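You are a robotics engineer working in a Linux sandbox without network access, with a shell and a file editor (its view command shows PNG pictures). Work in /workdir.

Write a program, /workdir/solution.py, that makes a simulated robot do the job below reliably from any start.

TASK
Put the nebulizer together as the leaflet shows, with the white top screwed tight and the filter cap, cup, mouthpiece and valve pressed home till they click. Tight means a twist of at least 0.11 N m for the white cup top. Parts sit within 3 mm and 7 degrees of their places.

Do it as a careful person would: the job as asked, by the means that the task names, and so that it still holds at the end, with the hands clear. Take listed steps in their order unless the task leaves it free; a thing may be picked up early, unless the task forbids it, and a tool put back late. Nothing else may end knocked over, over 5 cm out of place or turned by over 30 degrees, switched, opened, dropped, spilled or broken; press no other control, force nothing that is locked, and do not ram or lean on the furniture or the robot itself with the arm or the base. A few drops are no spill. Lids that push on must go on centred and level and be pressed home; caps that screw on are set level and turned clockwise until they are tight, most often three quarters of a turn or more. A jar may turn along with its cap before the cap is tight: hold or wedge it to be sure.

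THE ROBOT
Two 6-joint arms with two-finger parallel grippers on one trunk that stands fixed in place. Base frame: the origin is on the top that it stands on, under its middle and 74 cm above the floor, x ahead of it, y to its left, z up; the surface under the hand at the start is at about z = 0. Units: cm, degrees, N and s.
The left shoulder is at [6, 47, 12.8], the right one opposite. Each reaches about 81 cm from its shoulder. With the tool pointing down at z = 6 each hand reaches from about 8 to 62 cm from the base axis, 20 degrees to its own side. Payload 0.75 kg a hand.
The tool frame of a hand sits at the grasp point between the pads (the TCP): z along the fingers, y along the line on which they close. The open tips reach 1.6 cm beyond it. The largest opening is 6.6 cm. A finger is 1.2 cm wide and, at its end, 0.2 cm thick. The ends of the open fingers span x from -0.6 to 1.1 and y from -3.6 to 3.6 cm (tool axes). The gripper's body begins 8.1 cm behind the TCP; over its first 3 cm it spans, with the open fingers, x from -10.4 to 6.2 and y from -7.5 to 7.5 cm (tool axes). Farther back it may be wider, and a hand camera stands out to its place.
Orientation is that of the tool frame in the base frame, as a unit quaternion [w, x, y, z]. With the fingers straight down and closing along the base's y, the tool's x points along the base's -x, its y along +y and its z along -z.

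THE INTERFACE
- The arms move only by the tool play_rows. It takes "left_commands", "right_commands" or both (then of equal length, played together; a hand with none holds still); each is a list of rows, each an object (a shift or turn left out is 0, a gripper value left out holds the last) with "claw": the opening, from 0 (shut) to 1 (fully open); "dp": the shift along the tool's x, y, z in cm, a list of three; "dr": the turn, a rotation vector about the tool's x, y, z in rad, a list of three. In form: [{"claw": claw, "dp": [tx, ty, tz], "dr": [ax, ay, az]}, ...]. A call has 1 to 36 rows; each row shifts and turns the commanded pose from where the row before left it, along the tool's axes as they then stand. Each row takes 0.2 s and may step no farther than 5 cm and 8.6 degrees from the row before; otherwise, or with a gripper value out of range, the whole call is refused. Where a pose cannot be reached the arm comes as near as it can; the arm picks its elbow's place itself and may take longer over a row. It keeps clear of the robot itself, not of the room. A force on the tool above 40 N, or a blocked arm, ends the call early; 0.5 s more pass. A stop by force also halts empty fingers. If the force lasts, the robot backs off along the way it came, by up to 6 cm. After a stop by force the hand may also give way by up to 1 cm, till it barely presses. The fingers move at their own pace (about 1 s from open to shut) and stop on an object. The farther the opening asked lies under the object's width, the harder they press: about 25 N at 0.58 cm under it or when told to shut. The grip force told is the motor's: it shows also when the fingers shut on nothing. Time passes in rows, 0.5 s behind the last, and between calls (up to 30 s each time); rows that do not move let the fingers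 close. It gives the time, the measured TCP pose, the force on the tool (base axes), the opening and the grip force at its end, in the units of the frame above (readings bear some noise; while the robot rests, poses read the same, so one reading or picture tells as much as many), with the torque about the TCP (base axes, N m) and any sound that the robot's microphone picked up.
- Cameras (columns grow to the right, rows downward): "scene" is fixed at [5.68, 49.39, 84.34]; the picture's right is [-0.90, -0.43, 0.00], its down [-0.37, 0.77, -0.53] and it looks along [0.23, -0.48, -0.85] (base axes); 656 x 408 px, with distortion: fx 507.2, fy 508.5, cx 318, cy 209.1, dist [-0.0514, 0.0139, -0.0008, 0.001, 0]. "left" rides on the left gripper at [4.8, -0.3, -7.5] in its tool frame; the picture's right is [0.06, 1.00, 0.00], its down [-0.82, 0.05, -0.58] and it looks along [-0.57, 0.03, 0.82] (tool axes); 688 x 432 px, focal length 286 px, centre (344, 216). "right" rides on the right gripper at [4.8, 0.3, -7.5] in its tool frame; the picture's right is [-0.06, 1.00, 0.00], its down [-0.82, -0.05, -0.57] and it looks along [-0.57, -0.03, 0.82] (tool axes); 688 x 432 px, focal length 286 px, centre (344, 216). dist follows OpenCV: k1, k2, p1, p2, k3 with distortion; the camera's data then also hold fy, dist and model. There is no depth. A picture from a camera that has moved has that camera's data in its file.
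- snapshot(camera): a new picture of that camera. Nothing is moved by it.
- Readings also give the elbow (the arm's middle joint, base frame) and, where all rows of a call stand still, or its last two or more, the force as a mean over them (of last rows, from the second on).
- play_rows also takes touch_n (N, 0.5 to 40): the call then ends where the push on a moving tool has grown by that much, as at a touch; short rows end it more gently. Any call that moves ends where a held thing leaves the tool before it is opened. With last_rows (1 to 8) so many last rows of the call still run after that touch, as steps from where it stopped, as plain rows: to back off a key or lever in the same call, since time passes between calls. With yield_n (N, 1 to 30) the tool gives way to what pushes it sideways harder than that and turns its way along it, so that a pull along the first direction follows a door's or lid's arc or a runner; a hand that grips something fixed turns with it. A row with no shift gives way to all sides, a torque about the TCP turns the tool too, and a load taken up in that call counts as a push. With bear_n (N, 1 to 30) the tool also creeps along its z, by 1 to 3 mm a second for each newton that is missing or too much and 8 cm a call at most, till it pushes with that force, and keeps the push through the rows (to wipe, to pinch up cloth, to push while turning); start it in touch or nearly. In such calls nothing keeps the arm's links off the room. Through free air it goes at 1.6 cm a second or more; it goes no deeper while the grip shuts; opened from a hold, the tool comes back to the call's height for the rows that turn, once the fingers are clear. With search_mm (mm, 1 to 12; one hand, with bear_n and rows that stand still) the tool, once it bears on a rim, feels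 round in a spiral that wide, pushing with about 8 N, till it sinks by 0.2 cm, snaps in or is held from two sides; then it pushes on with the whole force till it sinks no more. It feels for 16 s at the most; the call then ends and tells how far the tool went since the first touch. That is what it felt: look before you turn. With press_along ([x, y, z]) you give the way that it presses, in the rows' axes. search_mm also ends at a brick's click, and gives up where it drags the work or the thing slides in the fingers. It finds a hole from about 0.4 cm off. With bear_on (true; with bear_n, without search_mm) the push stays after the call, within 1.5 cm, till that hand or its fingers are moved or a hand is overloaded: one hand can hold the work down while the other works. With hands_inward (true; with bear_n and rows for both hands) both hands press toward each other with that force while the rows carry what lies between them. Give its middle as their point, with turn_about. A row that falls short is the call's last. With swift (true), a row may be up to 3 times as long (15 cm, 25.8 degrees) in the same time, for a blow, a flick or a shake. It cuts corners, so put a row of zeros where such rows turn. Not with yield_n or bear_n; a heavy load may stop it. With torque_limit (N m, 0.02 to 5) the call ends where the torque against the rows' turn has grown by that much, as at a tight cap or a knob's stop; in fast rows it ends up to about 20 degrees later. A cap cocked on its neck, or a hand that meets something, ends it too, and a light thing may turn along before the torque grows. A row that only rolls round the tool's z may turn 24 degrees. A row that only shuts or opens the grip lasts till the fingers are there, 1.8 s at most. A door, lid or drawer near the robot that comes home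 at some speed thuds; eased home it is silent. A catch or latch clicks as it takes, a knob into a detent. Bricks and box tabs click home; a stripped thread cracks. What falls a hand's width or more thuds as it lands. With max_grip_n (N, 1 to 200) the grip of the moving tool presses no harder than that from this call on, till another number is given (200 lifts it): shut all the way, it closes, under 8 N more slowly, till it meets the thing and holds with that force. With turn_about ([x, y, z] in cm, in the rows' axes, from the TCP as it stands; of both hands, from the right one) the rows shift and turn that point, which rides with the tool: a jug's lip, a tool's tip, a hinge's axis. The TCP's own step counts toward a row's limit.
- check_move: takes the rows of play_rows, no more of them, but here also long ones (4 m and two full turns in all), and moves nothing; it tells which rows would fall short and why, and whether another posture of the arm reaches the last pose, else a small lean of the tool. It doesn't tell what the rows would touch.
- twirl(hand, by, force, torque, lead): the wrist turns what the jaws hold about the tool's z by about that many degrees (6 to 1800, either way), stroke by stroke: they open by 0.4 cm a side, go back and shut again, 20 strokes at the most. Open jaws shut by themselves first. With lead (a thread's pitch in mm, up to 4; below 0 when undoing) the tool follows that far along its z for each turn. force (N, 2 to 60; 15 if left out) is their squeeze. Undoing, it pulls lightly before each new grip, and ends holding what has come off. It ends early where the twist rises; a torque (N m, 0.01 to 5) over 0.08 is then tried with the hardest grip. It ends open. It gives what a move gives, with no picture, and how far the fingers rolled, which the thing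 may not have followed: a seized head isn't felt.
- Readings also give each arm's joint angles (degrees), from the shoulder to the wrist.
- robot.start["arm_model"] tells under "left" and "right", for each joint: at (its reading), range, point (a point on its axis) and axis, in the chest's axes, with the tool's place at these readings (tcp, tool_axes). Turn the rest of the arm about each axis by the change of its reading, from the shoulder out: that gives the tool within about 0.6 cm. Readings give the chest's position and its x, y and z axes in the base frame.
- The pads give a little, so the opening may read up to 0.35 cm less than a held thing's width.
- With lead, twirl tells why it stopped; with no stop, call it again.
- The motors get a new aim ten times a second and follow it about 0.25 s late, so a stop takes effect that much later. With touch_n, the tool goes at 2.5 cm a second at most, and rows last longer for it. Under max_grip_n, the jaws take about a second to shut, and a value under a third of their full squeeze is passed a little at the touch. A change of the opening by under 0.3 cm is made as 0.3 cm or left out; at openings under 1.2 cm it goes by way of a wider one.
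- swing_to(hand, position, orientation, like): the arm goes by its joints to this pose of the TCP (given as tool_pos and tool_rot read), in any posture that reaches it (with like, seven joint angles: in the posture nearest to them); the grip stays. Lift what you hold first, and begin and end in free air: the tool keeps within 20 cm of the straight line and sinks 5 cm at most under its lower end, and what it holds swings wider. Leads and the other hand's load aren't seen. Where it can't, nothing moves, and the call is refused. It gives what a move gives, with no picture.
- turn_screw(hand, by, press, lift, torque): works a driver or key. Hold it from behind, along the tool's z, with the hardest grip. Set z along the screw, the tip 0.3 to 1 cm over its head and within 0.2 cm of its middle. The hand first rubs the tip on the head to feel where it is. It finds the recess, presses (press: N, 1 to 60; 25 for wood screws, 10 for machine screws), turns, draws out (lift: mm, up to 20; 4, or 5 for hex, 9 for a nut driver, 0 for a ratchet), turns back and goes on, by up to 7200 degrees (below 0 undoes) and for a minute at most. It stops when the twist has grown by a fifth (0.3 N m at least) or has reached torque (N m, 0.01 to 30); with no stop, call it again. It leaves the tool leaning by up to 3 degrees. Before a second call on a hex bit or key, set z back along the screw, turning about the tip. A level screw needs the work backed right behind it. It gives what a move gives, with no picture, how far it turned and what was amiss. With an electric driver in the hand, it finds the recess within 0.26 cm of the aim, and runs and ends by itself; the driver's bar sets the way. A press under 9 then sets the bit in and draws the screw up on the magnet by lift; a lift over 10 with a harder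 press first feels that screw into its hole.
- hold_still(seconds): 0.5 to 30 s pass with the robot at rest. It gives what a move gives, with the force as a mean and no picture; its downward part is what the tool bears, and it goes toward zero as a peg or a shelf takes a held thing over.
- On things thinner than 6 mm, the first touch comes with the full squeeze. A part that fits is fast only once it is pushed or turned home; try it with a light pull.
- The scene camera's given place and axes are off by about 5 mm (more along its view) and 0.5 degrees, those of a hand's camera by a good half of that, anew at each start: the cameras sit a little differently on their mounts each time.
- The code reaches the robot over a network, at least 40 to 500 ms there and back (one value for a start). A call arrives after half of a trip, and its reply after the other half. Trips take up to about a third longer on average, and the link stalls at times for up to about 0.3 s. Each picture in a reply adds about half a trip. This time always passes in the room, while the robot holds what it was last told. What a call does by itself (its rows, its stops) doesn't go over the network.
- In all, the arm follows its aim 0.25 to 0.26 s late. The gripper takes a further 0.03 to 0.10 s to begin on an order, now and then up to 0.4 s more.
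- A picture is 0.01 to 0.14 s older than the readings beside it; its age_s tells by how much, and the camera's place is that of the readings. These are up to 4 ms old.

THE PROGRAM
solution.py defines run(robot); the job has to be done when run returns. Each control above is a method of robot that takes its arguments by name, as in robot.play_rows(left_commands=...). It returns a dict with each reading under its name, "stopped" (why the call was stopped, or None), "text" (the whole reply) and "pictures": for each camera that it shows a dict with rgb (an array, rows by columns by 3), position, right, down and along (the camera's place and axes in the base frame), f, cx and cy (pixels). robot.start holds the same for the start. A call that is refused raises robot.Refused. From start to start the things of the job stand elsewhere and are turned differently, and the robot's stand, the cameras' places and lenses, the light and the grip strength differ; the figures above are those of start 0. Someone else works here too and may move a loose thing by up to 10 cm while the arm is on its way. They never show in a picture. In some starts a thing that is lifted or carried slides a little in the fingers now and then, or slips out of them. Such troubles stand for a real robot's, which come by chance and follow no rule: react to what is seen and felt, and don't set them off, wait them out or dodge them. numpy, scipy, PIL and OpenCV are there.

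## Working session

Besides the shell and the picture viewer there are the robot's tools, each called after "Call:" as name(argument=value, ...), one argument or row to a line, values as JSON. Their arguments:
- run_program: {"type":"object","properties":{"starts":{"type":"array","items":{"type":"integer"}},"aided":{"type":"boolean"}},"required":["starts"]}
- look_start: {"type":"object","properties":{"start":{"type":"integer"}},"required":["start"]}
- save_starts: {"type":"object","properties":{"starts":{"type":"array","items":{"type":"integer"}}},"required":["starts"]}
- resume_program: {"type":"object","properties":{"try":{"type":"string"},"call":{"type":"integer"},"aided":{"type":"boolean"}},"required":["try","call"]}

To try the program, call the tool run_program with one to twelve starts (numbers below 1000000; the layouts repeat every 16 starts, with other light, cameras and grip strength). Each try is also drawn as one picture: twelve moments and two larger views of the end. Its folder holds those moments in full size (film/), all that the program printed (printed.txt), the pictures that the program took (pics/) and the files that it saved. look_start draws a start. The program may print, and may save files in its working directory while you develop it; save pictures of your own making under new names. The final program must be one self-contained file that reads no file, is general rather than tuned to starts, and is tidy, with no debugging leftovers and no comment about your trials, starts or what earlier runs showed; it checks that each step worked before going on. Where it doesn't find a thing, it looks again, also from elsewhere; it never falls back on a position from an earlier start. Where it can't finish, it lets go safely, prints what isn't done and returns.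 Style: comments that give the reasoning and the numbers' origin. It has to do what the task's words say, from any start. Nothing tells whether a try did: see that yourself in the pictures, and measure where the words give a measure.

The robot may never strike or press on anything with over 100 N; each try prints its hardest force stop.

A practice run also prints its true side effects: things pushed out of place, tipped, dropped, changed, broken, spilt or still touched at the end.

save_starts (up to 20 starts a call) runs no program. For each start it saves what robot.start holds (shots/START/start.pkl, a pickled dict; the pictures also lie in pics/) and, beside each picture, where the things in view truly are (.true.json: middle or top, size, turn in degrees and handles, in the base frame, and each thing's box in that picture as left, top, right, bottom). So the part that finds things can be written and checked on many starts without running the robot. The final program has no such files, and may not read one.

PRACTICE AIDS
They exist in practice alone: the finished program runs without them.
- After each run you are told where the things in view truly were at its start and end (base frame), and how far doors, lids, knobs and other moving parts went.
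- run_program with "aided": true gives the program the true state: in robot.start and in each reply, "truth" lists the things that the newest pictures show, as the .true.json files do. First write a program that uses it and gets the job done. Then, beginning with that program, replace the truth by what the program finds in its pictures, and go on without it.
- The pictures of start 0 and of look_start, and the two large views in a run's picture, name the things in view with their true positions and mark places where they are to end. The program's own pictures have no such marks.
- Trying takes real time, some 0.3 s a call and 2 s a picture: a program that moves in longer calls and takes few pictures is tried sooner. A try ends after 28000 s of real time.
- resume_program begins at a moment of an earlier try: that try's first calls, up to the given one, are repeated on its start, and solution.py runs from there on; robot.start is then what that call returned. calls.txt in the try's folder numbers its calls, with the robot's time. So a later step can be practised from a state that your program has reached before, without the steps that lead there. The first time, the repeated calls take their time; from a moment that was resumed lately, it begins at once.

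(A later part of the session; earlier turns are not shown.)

```bash
cd /workdir; cat src/40_vision.py src/50_arm.py
```

```text
# --------------------------------------------------------------------------
# Seeing: models are laid on the edges in a picture.
# --------------------------------------------------------------------------

class Body:
    """A shape at a pose."""

    def __init__(self, shape, pose):
        self.shape, self.pose = shape, pose

    def hull(self):
        return carry(self.pose, self.shape.hull())

    def distance(self, points):
        return self.shape.distance(carry(inverse(self.pose), points))

    def resting(self, level):
        """Its pose, raised or lowered till its lowest point is at that level."""
        return shift(0, 0, level - self.hull()[:, 2].min()) @ self.pose


def sample(image, pixels):
    """Bilinear values of an image at an array (n, m, 2) of columns and rows."""
    return cv2.remap(image, pixels.astype(np.float32), None, cv2.INTER_LINEAR,
                     borderMode=cv2.BORDER_CONSTANT)


class View:
    """A hand camera's picture, and the pose that the camera is thought to have."""

    FAINT = 2.5   # grey levels per pixel; the grain stays below this after smoothing
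    GLARE = 0.35  # px by which blur and overexposure may move an edge

    def __init__(self, picture, pose):
        self.rgb = picture["rgb"]
        self.focal, self.centre = picture["f"], np.array([picture["cx"], picture["cy"]]) - 0.5
        self.pose = pose
        self.held = []     # what the hand holds in front of the camera
        self.shares = {}   # for each thing in sight, the share of its edges that is confirmed
        red, green, blue = cv2.split(cv2.GaussianBlur(self.rgb.astype(np.float32), (0, 0), 0.8))
        # The fourth channel is a ratio, so that shadows on the table make no edge in it.
        # In the fifth, even the shaded side of white plastic stands out from the wood.
        self.channels = np.dstack([(red + green + blue) / 3, blue - red, green - (red + blue) / 2,
                                   100 * np.log((blue + 8) / (red + 8)), blue])
        self.free = np.zeros(self.rgb.shape[:2], np.float32)
        self.free[3:-3, 3:-3] = 1

    def project(self, points):
        local = carry(inverse(self.pose), points)
        depth = np.maximum(local[..., 2:], 0.1)
        return self.centre + self.focal * local[..., :2] / depth

    def edges_of(self, body, others=()):
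        """The body's edge points that should be in sight: places, pixels, outward
        directions in the picture, pixels moved outward per cm, and looks."""
        eye = self.pose[:3, 3]
        own_eye = carry(inverse(body.pose), eye)
        points, tangents, normals, seen, looks = body.shape.outline(own_eye)
        seen = seen & ~body.shape.hides(own_eye, points, -0.02)
        points = carry(body.pose, points)
        for other in others:
            if other is not body:
                back = inverse(other.pose)
                seen &= ~other.shape.hides(carry(back, eye), carry(back, points), 0.12)
        pixels = self.project(points)
        depth = (points - eye) @ self.pose[:3, 2]
        seen &= (depth > 1) & (sample(self.free, pixels[None])[0] > 0.99)
        self.index = np.flatnonzero(seen)  #DEV
        points, pixels, depth, looks = points[seen], pixels[seen], depth[seen], looks[seen]
        # An edge moves in the picture only as it leaves its plane through the eye.
        plane = np.cross(points - eye, tangents[seen] @ body.pose[:3, :3].T)
        plane *= np.sign(np.sum(plane * (normals[seen] @ body.pose[:3, :3].T), 1))[:, None]
        outward = plane @ self.pose[:3, :2]
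        length = np.linalg.norm(outward, axis=1, keepdims=True) + 1e-9
        return points, pixels, outward / length, plane / length * self.focal / depth[:, None], looks

    def match(self, pixels, outward, looks, reach):
        """How far outward (px) the picture has such an edge, and a weight (0: none)."""
        if not len(pixels):
            return np.zeros(0), np.zeros(0)
        offsets = np.arange(-reach - 1, reach + 1.01, 0.5)
        line = pixels[:, None] + outward[:, None] * offsets[:, None]
        rows = np.arange(len(pixels))
        values = sample(self.channels, line)[rows, :, looks[:, 0]]
        fall = values[:, :-2] - values[:, 2:]
        fall = np.where(looks[:, 1:] == 0, np.abs(fall), fall * looks[:, 1:])
        before, middle, after = fall[:, :-2], fall[:, 1:-1], fall[:, 2:]
        peak = (middle >= before) & (middle > after) & (middle > self.FAINT)
        peak &= sample(self.free, line)[:, 2:-2] > 0.99
        offsets = offsets[2:-2]
        merit = peak * np.sqrt(np.abs(middle)) * np.exp(-0.7 * (offsets / reach) ** 2)
        best = merit.argmax(1)
        before, middle, after = before[rows, best], middle[rows, best], after[rows, best]
        fine = 0.25 * (after - before) / np.maximum(2 * middle - before - after, 1e-6)
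        weight = peak[rows, best] * np.clip(middle / (3 * self.FAINT), 0, 1)
        return np.where(weight > 0, offsets[best] + fine, 0), weight

    def agreement(self, body, others=(), within=1.2):
        """The share of the body's edge points in sight that the picture confirms,
        and their number."""
        _, pixels, outward, _, looks = self.edges_of(body, others)
        distance, weight = self.match(pixels, outward, looks, 2)
        found = int(np.sum((weight > 0) & (np.abs(distance) < within)))
        return found / max(len(pixels), 1), found

    def hide_fingers(self, tool, width):
        """Takes the fingers, with a margin, out of what counts as seen."""
        covered = np.zeros(self.free.shape, np.uint8)
        for side in (1, -1):
            corners = (FINGER_OUTLINE + (0, width / 2, 0)) * (1, side, 1)
            pixels = self.project(carry(tool, corners))
            cv2.fillPoly(covered, [np.round(pixels).astype(np.int32)], 1)
        self.free[cv2.dilate(covered, np.ones((7, 7), np.uint8)) > 0] = 0

    def fit(self, body, doubt, others=()):
        """Moves the body till its edges lie on the picture's.

        `doubt` is the covariance of its present pose, as a step. Each round looks for
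        edges within a shrinking reach and takes a robust least-squares step. A seventh
        unknown takes up the glare by which bright areas spread into dark ones.
        Returns the information (inverse covariance) that the edges gave."""
        root = np.diag(np.full(7, self.GLARE))
        root[:6, :6] = np.linalg.cholesky(doubt + 1e-10 * np.eye(6))
        first, moved = body.pose, np.zeros(7)
        reach, last_rounds = None, 2
        while last_rounds:
            points, pixels, outward, gain, looks = self.edges_of(body, others)
            if len(points) < 8:
                return np.zeros((6, 6))
            lever = points - body.pose[:3, 3]
            slopes = np.c_[gain, np.radians(np.cross(lever, gain)), looks[:, 1]]
            rows = slopes @ root
            reach = (min(2.5 * np.median(np.linalg.norm(rows, axis=1)) + 2, 14)
                     if reach is None else max(0.68 * reach, 2))
            last_rounds -= reach == 2
            distances, weights = self.match(pixels, outward, looks, reach)
            distances = distances - rows[:, 6] * moved[6]
            step = np.zeros(7)
            for scale in np.geomspace(reach, max(reach / 5, 0.45), 6):
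                # Neighbours along an edge err alike, so each counts for little.
                trust = 0.4 * weights / (1 + ((distances - rows @ step) / scale) ** 2)
                step = np.linalg.solve((rows.T * trust) @ rows + np.eye(7),
                                       (rows.T * trust) @ distances - moved)
            moved += step
            body.pose = nudged(first, root[:6] @ moved)
        full = (slopes.T * trust) @ slopes
        return full[:6, :6] - np.outer(full[6, :6], full[6, :6]) / (full[6, 6] + self.GLARE ** -2)

    def contrasts(self, body, weights, others=()):
        """For each edge point, a weighted sum of the light just inside, on and just
        outside it, squashed to -1..1 so that no single strong edge prevails."""
        _, pixels, across, _, _ = self.edges_of(body, others)
        if not len(pixels):
            return np.zeros(1)
        light = sample(self.channels, pixels[:, None] + across[:, None] * [[-1.7], [0], [1.7]])
        return np.tanh(light[..., 0] @ weights / 8)

    def likely_poses(self, shape, stances, middle, half, grid, blur, others=()):
        """The eight poses at which the shape's edges meet the picture's best, out of
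        `stances` shifted over a level grid (cm) that reaches `half` round `middle`."""
        soft = cv2.GaussianBlur(self.channels, (0, 0), blur)
        cells = 14   # a tile of so many grid cells is seen from nearly one direction
        tiles = int(np.ceil(2 * half / (cells * grid)))
        ticks = (np.arange(cells) - (cells - 1) / 2) * grid
        offsets = lattice(ticks, ticks, [0])
        ticks = (np.arange(tiles) - (tiles - 1) / 2) * cells * grid
        scored = []
        for tile in lattice(ticks, ticks, [0]) + middle:
            for stance in stances:
                body = Body(shape, shift(*tile) @ stance)
                points, _, outward, _, looks = self.edges_of(body, others)
                if len(points) < 25:
                    continue
                some = np.linspace(0, len(points) - 1, min(len(points), 130)).astype(int)
                pixels = self.project(points[some, None] + offsets)
                across = outward[some, None] * blur
                fall = sample(soft, pixels - across) - sample(soft, pixels + across)
                fall, sign = fall[np.arange(len(some)), :, looks[some, 0]], looks[some, 1:]
                fall = np.where(sign == 0, np.abs(fall) - self.FAINT, fall * sign)
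                score = np.mean(np.tanh(fall / 12) * sample(self.free, pixels), axis=0)
                scored.append((score.max() * len(points) ** 0.5,
                               shift(*offsets[score.argmax()]) @ body.pose))
        return [pose for _, pose in sorted(scored, key=lambda entry: -entry[0])[:8]]


# --------------------------------------------------------------------------
# The arms.
# --------------------------------------------------------------------------

PINCH = np.array([0.25, 0.0, 1.5])   # where the fingertips hold a thing, in the tool's frame
WIDEST = 6.6
# Points on the gripper's body and the wrist, from the robot's description.
PALM = np.r_[lattice(np.linspace(-10.4, 6.2, 8), np.linspace(-7.5, 7.5, 7), (-8.1, -11.5)),
             lattice((-4, 0, 4), (-4, 0, 4), (-15, -19, -23))]


class Trouble(Exception):
    """A step did not go as it should."""


class OutOfReach(Trouble):
    """No hand can get there; nothing has moved."""


class Hopeless(Trouble):
    """Trying again would not help."""


def camera_pose(picture):
    pose = shift(*picture["position"])
    axes = np.transpose([picture["right"], picture["down"], picture["along"]])
    pose[:3, :3] = Rotation.from_matrix(axes).as_matrix()
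    return pose


class Load(Body):
    """A part in the fingers, in the tool's frame. It was taken from `source`,
    and is to go on its seat turned by `yaw`."""

    def __init__(self, name, shape, pose, source, yaw):
        super().__init__(shape, pose)
        self.name, self.source, self.yaw = name, source, yaw
        self.settled = pose   # where it lay after it last slid
        self.refusals = 0


class Arm:
    """One arm. Poses given to it and taken from it are true ones: `errors`, which
    the World keeps up to date from the pictures, tell how they differ from readings."""

    # Standard deviations of the errors, from the robot's description: six joint
    # offsets, the sag of six joints under the hand's weight, the shoulder's place,
    # the camera's step on its mount, and a step of the tool that these leave over.
    ERRORS = np.r_[0.7, 0.8, 0.8, 2.5, 2.5, 2.5, 0.01, 0.6, 0.8, 0.5, 0.8, 0.01, 0.6, 0.3, 0.15,
                   0.3, 0.3, 0.3, 0.3, 0.3, 0.3, 0.025, 0.025, 0.025, 0.08, 0.08, 0.1]
    MOUNT, REST = slice(15, 21), slice(21, 27)
    # Degrees by which friction keeps each joint behind its command.
    FRICTION = np.array([0.1, 0.8, 0.35, 0.15, 0.25, 0.2])
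    STIFFNESS = np.array([43, 265, 227, 10, 45, 10])   # N m per rad

    def __init__(self, robot, side):
        self.robot, self.side = robot, side
        model = robot.start["arm_model"][side]
        joints = [0, 1, 3, 4, 5, 6]   # the third of the seven listed is rigid
        points = np.array(model["point"])[joints] + robot.start["chest position"]
        tool = shift(*np.add(model["tcp"], robot.start["chest position"]))
        tool[:3, :3] = Rotation.from_matrix(np.transpose(model["tool_axes"])).as_matrix()
        self.limits = np.array(model["range"])[joints] + (2, -2)
        self.mirror = np.sign(model["axis"][0][2])
        self.shoulder = points[1]
        links = np.diff([points[1], points[2], points[4], tool[:3, 3]], axis=0)
        self.upper, self.fore, self.hand = np.linalg.norm(links, axis=1)
        self.crank = np.degrees(np.arccos(links[0, 2] / self.upper)) * np.sign(
            links[0, :2] @ links[1, :2]) - model["at"][1]
        self.mount = inverse(tool) @ camera_pose(robot.start["pictures"][side])
        self.errors = np.zeros(len(self.ERRORS))
        self.load = None
        self.fence = None        # a thing too tall to pass over
        self.clicked = False     # whether the part in work was heard to click home
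        self.read(robot.start)
        self.aim = self.joints   # the joints' command
        self.lag = np.zeros(6)   # by how much it leads them against friction

    def chain(self, joints):
        """The tool's pose by the readings, and each joint's axis and a point on it."""
        swung = shift(*self.shoulder) @ turn("z", self.mirror * joints[0])
        elbow = swung @ turn("y", joints[1] + self.crank) @ shift(0, 0, self.upper)
        wrist = (elbow @ turn("y", joints[2] - self.crank - 90) @ shift(self.fore, 0, 0)
                 @ turn("x", self.mirror * joints[3]))
        tool = (wrist @ turn("y", joints[4] + 90) @ turn("z", self.mirror * joints[5])
                @ shift(0, 0, self.hand))
        axes = np.array([self.mirror * UP, swung[:3, 1], swung[:3, 1], self.mirror * wrist[:3, 0],
                         wrist[:3, 1], self.mirror * tool[:3, 2]])
        return tool, axes, np.array([swung, swung, elbow, wrist, wrist, wrist])[:, :3, 3]

    def unchain(self, tool):
        """The joints that read as this tool pose; the elbow is straight if it is too far."""
        wrist = tool[:3, 3] - self.hand * tool[:3, 2] - self.shoulder
        span = min(np.linalg.norm(wrist), self.upper + self.fore - 1e-6)
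        lean = np.degrees(np.arctan2(np.hypot(wrist[0], wrist[1]), wrist[2]))
        at_shoulder, at_wrist = (
            np.degrees(np.arccos(np.clip((near ** 2 + span ** 2 - far ** 2) / (2 * near * span), -1, 1)))
            for near, far in ((self.upper, self.fore), (self.fore, self.upper)))
        second = lean - at_shoulder - self.crank
        forearm = turn("z", heading(wrist)) @ turn("y", lean + at_wrist - 90)
        local = forearm[:3, :3].T @ tool[:3, :3]
        return np.array([
            self.mirror * heading(wrist), second, lean + at_wrist - second,
            self.mirror * heading((-local[2, 2], local[1, 2])),
            np.degrees(np.arccos(np.clip(local[0, 2], -1, 1))),
            self.mirror * heading((-local[0, 0], local[0, 1]))])

    def true_tool(self, joints, errors):
        tool, axes, points = self.chain(joints)
        # The hand's weight acts some 12 cm behind the TCP; 50 cm is a usual lever.
        load = -np.cross(axes, carry(tool, (0, 0, -12)) - points)[:, 2] / 50
        tool = self.chain(joints + errors[:6] + errors[6:12] * load)[0]
        return nudged(shift(*errors[12:15]) @ tool, errors[self.REST])

    def true_camera(self, errors):
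        return self.true_tool(self.joints, errors) @ nudged(self.mount, errors[self.MOUNT])

    @property
    def tool(self):
        return self.true_tool(self.joints, self.errors)

    def joints_for(self, tool):
        """The joint readings at which the tool truly has this pose."""
        read = tool
        for _ in range(3):
            read = nudged(read, step_between(self.true_tool(self.unchain(read), self.errors), tool))
        return self.unchain(read)

    def can_hold(self, joints, bend=25, spare=5):
        """Whether the joints are in range with `spare` degrees to go, and the elbow and the
        wrist bent enough to move the tool in any direction. Near full stretch the readings
        also err irregularly."""
        return bool(np.all((joints - spare > self.limits[:, 0]) & (joints + spare < self.limits[:, 1]))
                    and min(joints[2] - self.crank, joints[4]) > bend)

    def read(self, reply):
        w, x, y, z = reply[self.side + "_tool_rot"]
        tool = shift(*reply[self.side + "_tool_pos"])
        tool[:3, :3] = Rotation.from_quat([x, y, z, w]).as_matrix()
        self.joints = self.unchain(tool)
        self.width = reply[self.side + "_width"]
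        self.reply = reply

    def play(self, rows, **options):
        try:
            self.read(self.robot.play_rows(**{self.side + "_commands": rows}, **options))
        except self.robot.Refused as refusal:
            raise Trouble(f"the robot refused a move ({refusal})") from refusal
        sounds = self.reply.get("heard") or ""
        self.clicked = (self.clicked or "snap" in sounds) and "pop" not in sounds
        return self.reply["stopped"]

    def send(self, aims, rest=1):
        """Moves the command through these joint angles. Returns why it stopped, if it did."""
        rows = []
        for aim in aims:
            step = step_between(np.eye(4), inverse(self.chain(self.aim)[0]) @ self.chain(aim)[0])
            count = step_count(step, 4.5, 8)   # a row may step 5 cm and 8.6 degrees
            poses = [nudged(np.eye(4), step * k / count) for k in range(count + 1)]
            for here, there in zip(poses, poses[1:]):
                row = step_between(np.eye(4), inverse(here) @ there)
                rows.append({"dp": row[:3].tolist(), "dr": np.radians(row[3:]).tolist()})
            self.aim = aim
        rows += [{}] * rest
        for first in range(0, len(rows), 36):
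            stopped = self.play(rows[first:first + 36])
            if stopped:   # the robot then takes the measured pose as its command
                self.aim, self.lag = self.joints, np.zeros(6)
                break
        if self.load and (self.width < 0.5 * PARTS[self.load.name].width
                          or "left the tool" in (stopped or "")):
            name, self.load = self.load.name, None
            raise Trouble(f"the {name} slipped out of the fingers")
        return stopped

    def follow(self, path, free=True):
        """Takes the joints along a path. The command leads each joint by its friction.
        In free air, where the joints came to rest tells where the command stands,
        which the robot does not report."""
        if free:
            self.aim = self.aim + 0.6 * (self.joints + self.lag - self.aim)
        aims, before = [], self.joints
        for joints in path:
            self.lag = np.clip(self.lag + 6 * (joints - before), -self.FRICTION, self.FRICTION)
            aims.append(joints + self.lag)
            before = joints
        if self.send(aims):
            raise Trouble(f"the {self.side} hand met something")

    def line(self, first, last, pace):
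        """Joints along the straight line between two poses, `pace` cm apart at most.
        Where a joint is at the end of its range, the tool leaves the line a little."""
        step = step_between(first, last)
        count = step_count(step, pace, 5)
        return [np.clip(self.joints_for(nudged(first, step * k / count)), *self.limits.T)
                for k in range(1, count + 1)]

    def move(self, pose, pace=1.0, free=True):
        if not self.can_hold(self.joints_for(pose), bend=3, spare=-1):
            raise OutOfReach(f"the {self.side} arm cannot reach far enough")
        self.follow(self.line(self.tool, pose, pace), free)

    def line_up(self, pose):
        """Friction leaves each move off by up to a millimetre or two, by chance. So the
        move is repeated till the tool has come to rest within 0.6 mm sideways."""
        for _ in range(3):
            if np.hypot(*step_between(pose, self.tool)[:2]) > 0.06:
                self.move(pose)

    def rise(self, height):
        self.follow(self.line(self.tool, self.raised(self.tool, self.tool[2, 3] + height), 0.8), free=False)

    def raised(self, pose, height=0.0):
        """The pose at that height or above, drawn in as far as the arm's length
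        and the fence ask."""
        pose = shift(0, 0, max(height - pose[2, 3], 0)) @ pose
        inward = shift(*unit((self.shoulder - pose[:3, 3]) * (1, 1, 0)))
        for _ in range(20):
            fenced = self.fence and self.fence.distance(carry(pose, PALM)) < 0.8
            if self.joints_for(pose)[2] - self.crank > 20 and not fenced:
                break
            pose = inward @ pose
        return pose

    def travel(self, pose, height):
        """Rises, swings over joint by joint, which keeps each in its range, and sinks."""
        first, last = self.raised(self.tool, height), self.raised(pose, height)
        start, end = self.joints_for(first), self.joints_for(last)
        stations = [self.tool, first]
        for joints in np.linspace(start, end, int(np.abs(end - start).max() / 15) + 2)[1:]:
            stations.append(self.raised(self.true_tool(joints, self.errors), height))
        stations.append(pose)
        self.follow([joints for here, there in zip(stations, stations[1:])
                     for joints in self.line(here, there, 2.2)])

    def bear_down(self, most, deepest):
        """Presses down harder and harder, till a click is heard, the force is `most` N
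        or the fingertips have sunk by `deepest` cm, and eases off again.

        A command that merely lay lower would bend the soft wrist aside. So each joint
        is wound up by its share of a downward force, and of a level force that undoes
        most of the fingertips' drift. The winding also tells the force more steadily
        than the motors do, though friction takes up to 12 N of it."""
        start = carry(self.tool, PINCH)
        for _ in range(most // 3 + 8):
            tool, axes, points = self.chain(self.joints + self.errors[:6])
            levers = np.cross(axes, carry(tool, PINCH) - points)
            winding = levers / 100 / self.STIFFNESS[:, None]   # rad per N
            give = levers.T @ winding                          # cm per N
            wound = np.radians(self.aim - self.joints - self.lag)
            force = -np.linalg.solve(give, wound @ levers)[2]
            *drift, rise = carry(self.tool, PINCH) - start
            log('   push', carry(self.tool, PINCH) - start, round(force, 1), self.reply.get(self.side + '_mean force'), self.width)  #DEV
            if (self.clicked or force > most or -rise > deepest
                    or self.reply[self.side + "_force"][2] > 36):   # the robot stops at 40 N
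                break
            back = np.linalg.solve(give[:2, :2], drift) * -0.8
            down = 3.5 * max(1 - np.dot(drift, drift) / 0.25 ** 2, 0)
            more = np.degrees(winding @ np.r_[back, -down])
            if self.send([self.aim + more / 2, self.aim + more], rest=2):
                break
        self.relax()

    def relax(self):
        """Brings the command back to where the joints are."""
        self.lag = np.zeros(6)
        self.send(np.linspace(self.aim, self.joints, 4)[1:])

    def jaws(self, width, **options):
        self.play([{"claw": float(np.clip(width / WIDEST, 0, 1))}, {}], **options)
```

```bash
cd /workdir; cat src/60_world.py src/70_plan.py
```

```text
# --------------------------------------------------------------------------
# What is known: one Kalman filter over the arms' errors and the things' poses.
# --------------------------------------------------------------------------

def spread(*deviations):
    return np.diag(np.square(deviations))


# One way in which a thing may show: a shape, its poses on a level floor, the grid (cm) and
# blur (px) with which it is sought, and how far a pose so found may be from the true one.
Guise = namedtuple("Guise", "shape stances grid blur deviations")

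# The share and the number of a thing's edge points that a picture confirms, the squared
# deviations by which the fit moved it, and the arguments for World.update.
Sighting = namedtuple("Sighting", "share found surprise evidence")


class World:
    def __init__(self, robot, arms, names):
        self.robot, self.arms = robot, arms
        self.things = {}
        self.bases = {}   # for a thing that stands on another, that other
        self.slots, size = {}, 0   # where each arm's and each thing's unknowns lie
        for key in [*arms, *names]:
            length = len(Arm.ERRORS) if key in arms else 6
            self.slots[key] = np.arange(size, size + length)
            size += length
        self.doubt = np.zeros((size, size))
        for arm in arms:
            self.renew(self.slots[arm], Arm.ERRORS)

    def renew(self, slots, deviations):
        """Makes these unknowns independent of all that was seen so far."""
        self.doubt[slots, :] = 0
        self.doubt[:, slots] = 0
        self.doubt[slots, slots] = np.square(deviations)

    def put(self, name, body, deviations, base=None):
        """Enters a thing. If it stands on another, it shares the doubt about that one."""
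        self.things[name], self.bases[name] = body, base
        self.renew(self.slots[name], deviations)
        if base:
            link = np.eye(len(self.doubt))
            link[np.ix_(self.slots[name], self.slots[base])] = self.lever(base, name)
            self.doubt = link @ self.doubt @ link.T

    def loosen(self, name, deviations):
        """Allows for the thing having been moved, along with what stands on it."""
        link = np.zeros((len(self.doubt), 6))
        for other in self.things:
            if name in (other, self.bases[other]):
                link[self.slots[other]] = self.lever(name, other)
        self.doubt += link @ spread(*deviations) @ link.T

    def lever(self, first, second):
        return lever_of((self.things[second].pose - self.things[first].pose)[:3, 3])

    def clearance(self, points, skip=()):
        return min((thing.distance(points) for name, thing in self.things.items()
                    if name not in skip), default=99.0)

    def view(self, arm):
        picture = self.robot.snapshot(camera=arm.side)["pictures"][arm.side]
        arm.joints = arm.unchain(camera_pose(picture) @ inverse(arm.mount))
        arm.errors[Arm.REST] = 0
        self.renew(self.slots[arm][Arm.REST], Arm.ERRORS[Arm.REST])
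        view = View(picture, arm.true_camera(arm.errors))
        view.hide_fingers(arm.tool, arm.width)
        if arm.load:
            view.held.append(Body(arm.load.shape, arm.tool @ arm.load.pose))
        return view

    def update(self, slopes, doubt, step, information):
        """Takes in a fit that moved a pose by `step` under the prior `doubt`;
        `slopes` tells how that pose depends on the unknowns."""
        cross = self.doubt @ slopes.T
        change = cross @ np.linalg.solve(doubt, step)
        self.doubt -= cross @ np.linalg.solve(np.eye(6) + information @ doubt, information) @ cross.T
        self.doubt = (self.doubt + self.doubt.T) / 2
        for arm in self.arms:
            arm.errors += change[self.slots[arm]]
        for name, thing in self.things.items():
            thing.pose = nudged(thing.pose, change[self.slots[name]])

    def find_mount(self, arm, picture):
        """Finds how the camera sits on the hand from the fingers in its picture."""
        view = View(picture, nudged(arm.mount, arm.errors[Arm.MOUNT]))
        # The fingers are nearly black; capping the brightness blanks other edges.
        light = view.channels[..., 0]
        np.minimum(light, 0.6 * np.percentile(light, 75), out=light)
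        slopes = np.zeros((6, len(self.doubt)))
        slopes[:, self.slots[arm][Arm.MOUNT]] = -lever_of(-view.pose[:3, 3])
        doubt = slopes @ self.doubt @ slopes.T + spread(0.02, 0.02, 0.04, 0.15, 0.15, 0.15)
        shape, fits = fingers_shape(arm.width), []
        stances = [shift(0, 0, z) for z in (-0.6, -0.3, 0, 0.3, 0.6)]
        for start in view.likely_poses(shape, stances, (0, 0, 0), 1, 0.15, 4)[:3]:
            fingers = Body(shape, start)
            information = view.fit(fingers, doubt)
            fits.append((view.agreement(fingers)[0], fingers.pose, information))
        share, pose, information = max(fits, key=lambda fit: fit[0])
        if share > 0.75:
            self.update(slopes, doubt, step_between(np.eye(4), pose), information)

    def prior(self, arm, view, name):
        """How the thing's apparent pose in the view depends on the unknowns, and its
        covariance. The models' own faults add to that, more so from far away."""
        camera = np.transpose([step_between(view.pose, arm.true_camera(arm.errors + 0.01 * one))
                               for one in np.eye(len(arm.errors))]) / 0.01
        away = self.things[name].pose[:3, 3] - view.pose[:3, 3]
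        slopes = np.zeros((6, len(self.doubt)))
        slopes[:, self.slots[name]] = np.eye(6)
        slopes[:, self.slots[arm]] = -lever_of(away) @ camera
        faults = spread(0.015, 0.015, 0.03, 0.15, 0.15, 0.1) * max(away @ away / 15 ** 2, 1) ** 1.5
        return slopes, slopes @ self.doubt @ slopes.T + faults

    def compare(self, arm, view, name):
        """Fits the thing where it is expected; None if too little of it is in sight."""
        thing = self.things[name]
        others = [*(body for body in self.things.values() if body is not thing), *view.held]
        if len(view.edges_of(thing, others)[0]) < 30:
            return None
        slopes, doubt = self.prior(arm, view, name)
        seen = Body(thing.shape, thing.pose)
        information = view.fit(seen, doubt, others)
        step = step_between(thing.pose, seen.pose)
        surprise = step @ np.linalg.solve(doubt, step)   # 40 is far beyond chance
        share, found = view.agreement(seen, others) if surprise < 40 else (0.0, 0)
        return Sighting(share, found, surprise, (slopes, doubt, step, information))

    def observe(self, arm, view, name, enough):
        """Takes in a good fit. Returns the share of the thing's edges that the picture
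        confirms, or None if too little of it is in sight."""
        sighting = self.compare(arm, view, name)
        if sighting and sighting.share >= enough:
            self.update(*sighting.evidence)
            view.pose = arm.true_camera(arm.errors)
        return sighting and sighting.share

    def check(self, arm, view, name, enough):
        """Like observe. But if that makes for a clearly good fit, it allows for the thing
        having been nudged, or for the hand being farther off than the arm's errors say.
        The other things in the picture then tell which it was."""
        share = self.observe(arm, view, name, enough)
        if share is not None and share < enough:
            doubt, rest = self.doubt.copy(), self.slots[arm][Arm.REST]
            self.doubt[rest, rest] += np.square([0.3, 0.3, 0.15, 0.3, 0.3, 0.5])
            self.loosen(name, (0.3, 0.3, 0.05, 0.3, 0.3, 3))
            again = self.observe(arm, view, name, enough + 0.2) or 0
            log('   nudged?', name, round(share, 2), round(again, 2))  #DEV
            if again >= enough + 0.2:
                return again
            self.doubt = doubt
        return share

    def search(self, arm, view, name, haunts, enough):
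        """Looks for a thing that is not known yet, and takes in the best fit. Each haunt is
        a guise, and the middle and half width of a level square. Returns whether it is found."""
        others, fits = [*self.things.values(), *view.held], []
        for guise, middle, half in haunts:
            for start in view.likely_poses(guise.shape, guise.stances, middle, half,
                                           guise.grid, guise.blur, others):
                self.put(name, Body(guise.shape, start), guise.deviations)
                if self.clearance([self.things[name].hull().mean(0)], [name, *FURNITURE]) < 0.6:
                    continue   # another part is there
                share, found, surprise, _ = self.compare(arm, view, name) or (0, 0, 0, None)
                # A thing that is largely hidden could be mistaken for much else.
                whole = guise.shape.outline(carry(inverse(start), view.pose[:3, 3]))[3].sum()
                if min(share, 1.6 * found / whole) >= enough:
                    # An edge that is not there says more than one that is.
                    fits.append((found - 1.5 * (found / share - found) - surprise, guise, start))
                    getattr(self, 'cands', []).append((fits[-1][0], share, found, whole, surprise, nudged(start, _[2])))  #DEV
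        self.things.pop(name, None)
        if fits:
            _, guise, start = max(fits, key=lambda fit: fit[0])
            self.put(name, Body(guise.shape, start), guise.deviations)
            self.observe(arm, view, name, enough)
        log('   search', name, sorted((round(f[0]) for f in fits), reverse=True)[:4], fits and (start[:3, 3], round(tilt_of(start))))  #DEV
        return bool(fits)


def lever_of(away):
    """Turns a step about one point into the same motion about a point `away` from it."""
    matrix = np.eye(6)
    matrix[:3, 3:] = np.radians(np.cross(np.eye(3), away)).T
    return matrix


# --------------------------------------------------------------------------
# Choosing how to hold the hand.
# --------------------------------------------------------------------------

# Points on one finger, with its pad at y = 0; they lie closest together at its tip.
FINGER = np.concatenate([
    FINGER_OUTLINE[corner] + np.outer(np.linspace(0, 1, 9) ** 1.5, root - FINGER_OUTLINE[corner])
    for corner, root in ((1, (-3.5, 1.0, -8.1)), (2, (1.75, 0.3, -3.2)), (3, (2.5, 4.0, -8.1)))])


def hand_at(point, yaw, pitch):
    """The tool's pose with the fingertips at the point, the camera looking along `yaw`,
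    and the fingers leaning that way from straight down by `pitch`."""
    return shift(*point) @ turn("z", yaw) @ turn("y", 180 - pitch) @ shift(*-PINCH)


def upright(pose):
    return shift(*pose[:3, 3]) @ turn("z", heading(pose[:, 0]))


def awkwardness(world, arm, tool, width, rise=0.0, skip=()):
    """A cost for holding the tool there and lifting it by `rise`; infinite if the arm
    can't, or if the hand would touch anything but `skip`."""
    high = shift(0, 0, rise) @ tool
    if np.linalg.norm(carry(high, (0, 0, -arm.hand)) - arm.shoulder) > arm.upper + arm.fore + 2:
        return np.inf
    palm = carry(tool, PALM)
    fingers = carry(tool, np.concatenate([(FINGER + (0, width / 2, 0)) * (1, side, 1)
                                          for side in (1, -1)]))
    # The robot's trunk stands on the origin, and each arm's foot under its shoulder.
    room = min(world.clearance(palm, skip), palm[:, 2].min() - 0.5,
               np.hypot(*palm[:, :2].T).min() - 7,
               np.hypot(*(palm - arm.shoulder)[:, :2].T).min() - 11)
    gap = min(world.clearance(fingers, skip), fingers[:, 2].min() + 0.1)
    if room < 0.8 or gap < 0.2:
        return np.inf
    postures = np.array([arm.joints_for(tool), arm.joints_for(high)])
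    if not all(arm.can_hold(joints) for joints in postures) or np.ptp(postures, axis=0).max() > 60:
        return np.inf
    elbow, wrist = postures[:, 2].min() - arm.crank, postures[:, 4].min()
    return (2 / room ** 2 + 0.3 / (gap + 0.3) ** 2 + (25 / elbow) ** 3 + (15 / wrist) ** 2
            + np.sum((postures[0, [3, 4, 5]] / (100, 150, 150)) ** 4))


def opening(name):
    """With this opening the fingers pass over the part with room to spare."""
    return min(PARTS[name].width + 1.6, 1.85 * PARTS[name].width, WIDEST)


def best_grasp(world, name, source, places):
    """The cheapest way to take the part from `source` to one of `places`:
    cost, arm, the tool's pose in the part's frame, and the place, turned as need be."""
    part, width, options = PARTS[name], opening(name), [(np.inf, None, None, None)]
    yaws = np.arange(0, 360, 10)
    if name == "mouthpiece":   # the spout has to pass between the fingers
        yaws = yaws[np.abs(wrapped(yaws - 90, 180)) <= 20]
    turns = yaws[None, :] - yaws[:, None]
    barred = np.where(turns % (part.period or 10), np.inf, 0)
    for pitch in (0, 10, -10, 20, -20, 28, 36, 44):
        leaning = (pitch / 22) ** 2
        if leaning > min(option[0] for option in options):
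            break
        grasps = [hand_at((0, 0, part.pinch), yaw, pitch) for yaw in yaws]
        for arm in world.arms:
            taking = np.array([awkwardness(world, arm, source @ grasp, width, 3, [name])
                               for grasp in grasps])
            if taking.min() == np.inf:
                continue
            for place in places:
                giving = np.array([awkwardness(world, arm, place @ grasp, width, part.entry + 1, [name])
                                   for grasp in grasps])
                costs = leaning + taking[:, None] + giving + barred
                take, give = np.unravel_index(costs.argmin(), costs.shape)
                options.append((costs.min(), arm, grasps[take], place @ turn("z", turns[take, give])))
    return min(options, key=lambda option: option[0])


def cheapest(options, purpose):
    cost, *choice = min(options, key=lambda option: option[0], default=[np.inf])
    if cost == np.inf:
        raise OutOfReach(f"no hand can get near enough {purpose}")
    return choice


def best_righting(world, name, spots):
    """How to take a fallen part and put it on one of the spots, as upright as can be:
    the arm, the tool's pose in the part's frame, and the part's new pose.

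    The hand can lean by some 45 degrees to either side before it meets the table, which
    rights a part that lies on its side. One that is upside down takes two goes."""
    body, width, takes = world.things[name], opening(name), []
    # The mouthpiece is taken above its spout; all are taken a little below their axis.
    pinch = np.array([0, 0, 4.25 if name == "mouthpiece" else max(PARTS[name].pinch, 1.1)])
    point = carry(body.pose, pinch) - 0.15 * UP
    axis, pitches = body.pose[:3, 2], np.arange(-56, 49, 8)
    for arm, yaw, pitch in product(world.arms, heading(axis) + np.arange(0, 360, 30), pitches):
        tool = hand_at(point, yaw, pitch)
        if abs(tool[:3, 1] @ axis) < 0.15:   # the pads lie flat on its sides
            grasp = inverse(body.pose) @ tool
            tilt, lean = min((tilt_of(hand_at(point, yaw, lean) @ inverse(grasp)), lean)
                             for lean in pitches[:-1])
            cost = awkwardness(world, arm, tool, width, 3) + (pitch ** 2 + lean ** 2) / 50 ** 2
            takes.append((cost + tilt / 4, arm, grasp, lean))
    takes = sorted((take for take in takes if take[0] < np.inf), key=lambda take: take[0])
    options = []
    for (cost, arm, grasp, lean), spot, yaw in product(takes[:4], spots, range(0, 360, 30)):
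        put = Body(body.shape, hand_at(spot, yaw, lean) @ inverse(grasp))
        put.pose = put.resting(spot[2])
        room = world.clearance(put.hull(), [name])
        if room > 1:
            cost += 4 / room + awkwardness(world, arm, put.pose @ grasp, width, 3, [name])
            options.append((cost, arm, grasp, put.pose))
    return cheapest(options, f"to stand the {name} up")


def best_reach(world, point, width, swings, name):
    """The arm, yaw and pitch with which to work on a point from as steep as can be,
    leaving the hand room to swing about it by the given angles."""
    options = []
    for arm in world.arms:
        for yaw in heading(point - arm.shoulder) + np.arange(-90, 91, 15):
            for pitch in (0, 5, 10, 15, 20, 26):
                cost = max(awkwardness(world, arm, hand_at(point, yaw + swing, pitch), width, 2, [name])
                           for swing in swings)
                options.append((cost + (pitch / 10) ** 2, arm, yaw, pitch))
    return cheapest(options, f"to fasten the {name}")


def best_viewpoint(world, point, distance, slant, aside):
    """The arm and the tool's pose for a look at the point, at least `slant` off the
    vertical, and about `aside` off the line from the shoulder."""
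    options = []
    for arm in world.arms:
        outward = heading(point - arm.shoulder)
        for yaw in np.arange(-90, 91, 10):
            for pitch in (-10, 0, 12, 25, 38):
                # 17 degrees off the tool's axis lies the middle of what the fingers leave free.
                ray = turn("z", outward + yaw) @ turn("y", -max(slant, pitch + 17))
                pose = (hand_at(point + distance * ray[:3, 2], outward + yaw, pitch)
                        @ shift(*PINCH - arm.mount[:3, 3]))
                cost = awkwardness(world, arm, pose, WIDEST) + (pitch / 25) ** 2
                options.append((cost + ((yaw - aside) / 20) ** 2, arm, pose))
    return cheapest(options, "to look")
```

```bash
cd /workdir; sed -n 1,290p src/80_job.py
```

```text
# --------------------------------------------------------------------------
# The job.
# --------------------------------------------------------------------------

JOSTLED = (0.15, 0.15, 0, 0, 0, 1)   # how far the work may shift a light thing on the table


def standing_guise(name, lean):
    """The mouthpiece's spout is sought only once its tube is found."""
    shape = mouthpiece_shape() if name == "mouthpiece" else PARTS[name].shape
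    return Guise(shape, [np.eye(4)], 0.15, 1.5, (0.3, 0.3, 0.25, lean, lean, 6))


def fallen_guise(name):
    shape, stances = fallen_shape(name), []
    for tilt, roll in FALLS[name]:
        pose = turn("x", tilt) @ turn("z", roll) @ shift(0, 0, -PARTS[name].height / 2)
        stances += [turn("z", yaw) @ Body(shape, pose).resting(0)
                    for yaw in range(0, 360, 15 if tilt < 180 else 360)]
    return Guise(shape, stances, 0.3, 2.5, (0.3, 0.3, 0.3, 7, 7, 7))


class Bench:
    """Gets the hands about, and keeps track of where everything is."""

    def __init__(self, robot):
        self.arms = [Arm(robot, "left"), Arm(robot, "right")]
        self.world = World(robot, self.arms, [*FURNITURE, *PARTS])
        self.things = self.world.things
        self.furniture = dict(FURNITURE)   # the compressor's shape grows with each part
        self.parked = set()
        self.missed = {}      # things that a picture did not show, and where they should be
        self.unseen = set()   # parts that were let go, and that no picture has shown since
        self.sought = set()   # things that were looked for since the last part went home
        for arm in self.arms:
            self.world.find_mount(arm, robot.start["pictures"][arm.side])

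    def seat(self, name, above=0.0):
        return self.things["compressor"].pose @ shift(*PARTS[name].seat) @ shift(0, 0, above)

    # ---- Getting about ----

    def safe_height(self, arm):
        """For the TCP: the fingertips or the load pass 3 cm above all but the leaflet."""
        tops = [self.furniture["compressor"].hull(),
                *(self.things[name].hull() for name in PARTS if name in self.things)]
        hanging = arm.load.hull()[:, 2].max() if arm.load else 0
        return np.concatenate(tops)[:, 2].max() + 3 + max(hanging, 2)

    def park(self, arm):
        """Draws the hand back to before its shoulder."""
        if arm not in self.parked:
            arm.travel(hand_at(arm.shoulder + (20, 0, 9), 0, 0), self.safe_height(arm))
            self.parked.add(arm)

    def go(self, arm, pose):
        for other in self.arms:
            if other is not arm:
                self.park(other)
        self.parked.discard(arm)
        arm.travel(arm.raised(pose), self.safe_height(arm))

    # ---- Looking ----

    @staticmethod
    def enough(name):
        return PARTS[name].enough if name in PARTS else 0.58

    def look(self, arm):
        """Takes a picture and checks all that should be in it."""
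        view = self.world.view(arm)
        for name in [*FURNITURE, *PARTS]:
            if name in self.things and self.things[name] is not arm.fence:
                share = self.world.check(arm, view, name, self.enough(name) - 0.05)
                if share is not None:
                    view.shares[name] = share
                    self.missed.pop(name, None)
                    if share < 0.35:   # as much as chance edges give
                        self.miss(name)
                    elif self.sees(view, name):
                        self.unseen.discard(name)
        log('   look', arm.side, ' '.join(f'{k[:5]}={v:.2f}' for k, v in view.shares.items())); keep(self, arm, view)  #DEV
        return view

    def miss(self, name):
        self.missed[name] = self.things[name].pose[:3, 3]

    def sees(self, view, name):
        return view.shares.get(name, 0) >= self.enough(name) - 0.05

    def look_at(self, point, distance, slant=0, aside=0):
        arm, pose = best_viewpoint(self.world, point, distance, slant, aside)
        self.go(arm, pose)
        if arm.width < WIDEST - 0.5 and not arm.load:
            arm.jaws(WIDEST)
        return arm, self.look(arm)

    def look_round(self, name, distance, slant=0, asides=(-25, 25, 0)):
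        """Pictures of a known thing from several sides."""
        views = []
        for aside in asides:
            views.append(self.look_at(self.things[name].pose[:3, 3], distance, slant, aside)[1])
            if name in self.missed:
                break
        return views

    def search(self, arm, view, name, middle, half, dropped=False):
        """Looks for a thing in one picture. A part that was dropped may lean or lie,
        and it may have landed on the compressor or even part way on its seat."""
        if name in FURNITURE:
            yaws = {"compressor": range(0, 360, 10),
                    "leaflet": range(-126, -53, 6)}.get(name, range(0, 90, 10))
            standing = Guise(self.furniture[name], [turn("z", yaw) for yaw in yaws], 0.8, 4,
                             (0.8, 0.8, 0.03, 0.05, 0.05, 6))
            haunts = [(standing, (*middle[:2], 0), half)]
        else:
            standing, low = standing_guise(name, 5 if dropped else 0.05), (*middle[:2], 0.25)
            haunts = [(standing, low, half)]   # 0.25 will do for a tray and for the table
            if dropped:
                part, fallen = PARTS[name], fallen_guise(name)
                deck = carry(self.things["compressor"].pose, DECK * UP)
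                haunts += [(fallen, low, half), (standing, deck, 8), (fallen, deck, 8)]
                haunts += [(standing, self.seat(name, height)[:3, 3], 1)
                           for height in np.arange(0, part.proud + part.entry + 0.2, 0.45)]
        if not self.world.search(arm, view, name, haunts, self.enough(name)):
            return False
        self.missed.pop(name, None)
        if name == "mouthpiece" and self.things[name].shape is standing.shape:
            self.find_spout([view])
        return True

    def find(self, name, around):
        """Looks for a thing round a point, and then ever farther afield, till pictures
        from other sides bear a find out. Returns whether it is found."""
        log('-- find', name, around)  #DEV
        self.sought.add(name)
        self.things.pop(name, None)
        distance, half, asides = (22, 12, (-30, 30)) if name in PARTS else (32, 16, (25,))
        # These spots cover the part of the table that the hands can reach.
        spots = sorted(lattice((18, 32, 46), range(-45, 46, 15), [0]),
                       key=lambda spot: np.linalg.norm(spot - around))
        for point, aside in [(around, 0), (around, -45), *product(spots, [0])]:
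            self.missed[name] = around
            with suppress(OutOfReach):
                arm, view = self.look_at(point, distance, aside=aside)
                if self.search(arm, view, name, point, half, dropped=True):
                    views = self.look_round(name, distance - 2, asides=asides)
                    if all(self.sees(view, name) for view in views):
                        report(self, name)  #DEV
                        return True
            self.things.pop(name, None)
        self.missed[name] = around
        return False

    def survey(self):
        """Finds the trays, one before each arm, what is on them, the compressor between
        them and the leaflet behind it. A part that is not seen now is sought later."""
        self.survey_tray("right tray", -24, list(PARTS)[3:])
        if not self.find("compressor", np.array([31.0, 0, 3])):
            raise Trouble("the compressor was not found")
        self.find("leaflet", self.things["compressor"].pose[:3, 3] + (12, 0, 0))
        for arm in self.arms:
            arm.fence = self.things.get("leaflet")
        self.survey_tray("left tray", 24, list(PARTS)[:3])

    def survey_tray(self, tray, y, names):
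        middle = np.array([30.0, y, 0])
        if self.find(tray, middle):
            middle = self.things[tray].pose[:3, 3]
        for aside in (0, -40, 40):
            if not set(names) <= set(self.things):
                arm, view = self.look_at(middle, 24, aside=aside)
                for name in names:
                    if name not in self.things and not self.search(arm, view, name, middle, 8):
                        self.missed[name] = middle
        if {tray, "mouthpiece"} <= set(self.things) and "mouthpiece" in names:   # it is on a peg
            peg = (inverse(self.things[tray].pose) @ self.things["mouthpiece"].pose)[:3, 3]
            self.things[tray].shape = self.things[tray].shape.joined(peg_shape(), peg)

    def find_spout(self, views):
        """Turns the mouthpiece to where its spout is brighter than what lies beside it."""
        body, spout = self.things["mouthpiece"], spout_shape()
        body.shape = mouthpiece_shape()

        def brightness(pose):
            return sum(view.contrasts(Body(spout, pose), (0.5, 0, -0.5), self.things.values()).sum()
                       for view in views)
        body.pose = max((body.pose @ turn("z", yaw) for yaw in range(0, 360, 2)), key=brightness)
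        body.shape = PARTS["mouthpiece"].shape
        self.world.renew(self.world.slots["mouthpiece"][5:], [2])

    def find_foot(self, views):
        """Turns the cup to where the bevels of its square foot lie on thin bright lines."""
        cup, foot, yaws = self.things["cup"], foot_shape(), np.arange(0, 90, 0.5)
        scores = np.array([
            np.mean([view.contrasts(Body(foot, cup.pose @ turn("z", yaw)), (-0.5, 1, -0.5)).mean()
                     for view in views]) for yaw in yaws])
        peak = np.maximum(scores - scores.max() / 2, 0) @ np.exp(4j * np.radians(yaws))
        cup.pose = cup.pose @ turn("z", np.angle(peak, deg=True) / 4)
        self.world.renew(self.world.slots["cup"][5:], [0.1])

    def track(self, arm):
        """Looks round, and finds how the held part sits in the fingers."""
        view, load = self.look(arm), arm.load
        local = copy.copy(view)
        local.pose = inverse(arm.tool) @ view.pose
        others = [Body(body.shape, inverse(arm.tool) @ body.pose) for body in self.things.values()]

        def fitted(slide, swing):
            seen = Body(load.shape, shift(*PINCH - slide * arm.tool[2, :3]) @ turn("y", swing)
                        @ shift(*-PINCH) @ load.settled)
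            lever = lever_of(seen.pose[:3, 3] - PINCH)
            local.fit(seen, lever @ spread(0.06, 0.03, 0.08, 0.7, 1.5, 0.7) @ lever.T, others)
            return local.agreement(seen, others, 1.0)[0], seen.pose
        share, pose = fitted(0, 0)
        # It may have slid down between the pads, or even have swung about them. The bolder
        # the guess, the better it must fit.
        for swings, gain in (([0], 0.1), ([-12, -8, -4, 4, 8, 12], 0.15)):
            if share < 0.92 - gain:
                other = max((fitted(slide, swing) for slide in np.arange(-0.6, 1.7, 0.2)
                             for swing in swings), key=lambda fit: fit[0])
                log('   wide track', len(swings), round(share, 2), round(other[0], 2), step_between(load.pose, other[1]))  #DEV
                if other[0] > max(share + gain, 0.7):
                    share, pose = other
                    load.settled = pose
            if load.name == "filter":   # too little of it shows to tell a swing
                break
        log('   track', round(share, 2), step_between(load.pose, pose), 'w', arm.width, arm.reply[arm.side + '_gripper_force'])  #DEV
        if share > 0.45:
            load.pose = pose
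        keep(self, arm, view)  #DEV
        return view


class Job(Bench):
    """Puts the parts on the compressor."""

    def __init__(self, robot):
        super().__init__(robot)
        self.fitted = []
        self.twists = []     # the torques read while the top was turned
        self.tight = False

    def holder(self):
        return next((arm for arm in self.arms if arm.load), None)

    def watch(self, arm, name):
        """Looks, and breaks off if a thing that the hand is about to work among is gone."""
        view = self.look(arm)
        if {name, "compressor", *(set(PARTS) - self.sought)} & set(self.missed):
            raise Trouble("something has been moved")
        return view

    def pick(self, arm, name, grasp, yaw=0.0):
        """Takes a part; `grasp` is the tool's pose in the part's frame."""
        part, body = PARTS[name], self.things[name]

        def above(height):
            return shift(0, 0, height) @ body.pose @ grasp
        # The last picture from above the part comes with the fingertips still clear of it.
        tips = carry(above(0), PINCH)[2]
        head = body.hull()[:, 2].max() - tips
        self.go(arm, above(max(head + 3, 7.5 - tips)))
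        arm.jaws(opening(name))
        for height in (head + 1.3, 0.6, 0, None):
            if not self.sees(self.watch(arm, name), name):
                self.miss(name)
                raise Trouble(f"the {name} is not as it was seen")
            if height is not None:
                arm.move(above(height), pace=0.8)
                log('   miss', step_between(above(height), arm.tool))  #DEV
        report(self, name)  #DEV
        arm.jaws(0, max_grip_n=part.grip)
        log('   shut', arm.width, arm.reply[arm.side + '_gripper_force'])  #DEV
        if not 0.55 * part.width < arm.width < part.width + 0.4:
            self.miss(name)
            raise Trouble(f"the fingers did not get hold of the {name}")
        del self.things[name]
        pose = inverse(arm.tool) @ body.pose
        pose[1, 3] -= carry(pose, carry(grasp, PINCH) * UP)[1]   # the fingers centre it
        shape = squeezed_filter_shape(arm.width, pose[1, :3]) if name == "filter" else body.shape
        arm.load = Load(name, shape, pose, body.pose, yaw)
        arm.move(shift(0, 0, 3) @ arm.tool, pace=0.6, free=False)
        for other in self.things:
            self.world.loosen(other, JOSTLED)
        self.track(arm)
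        arm.load.settled = arm.load.pose

    def release(self, arm):
        load, arm.load = arm.load, None
```

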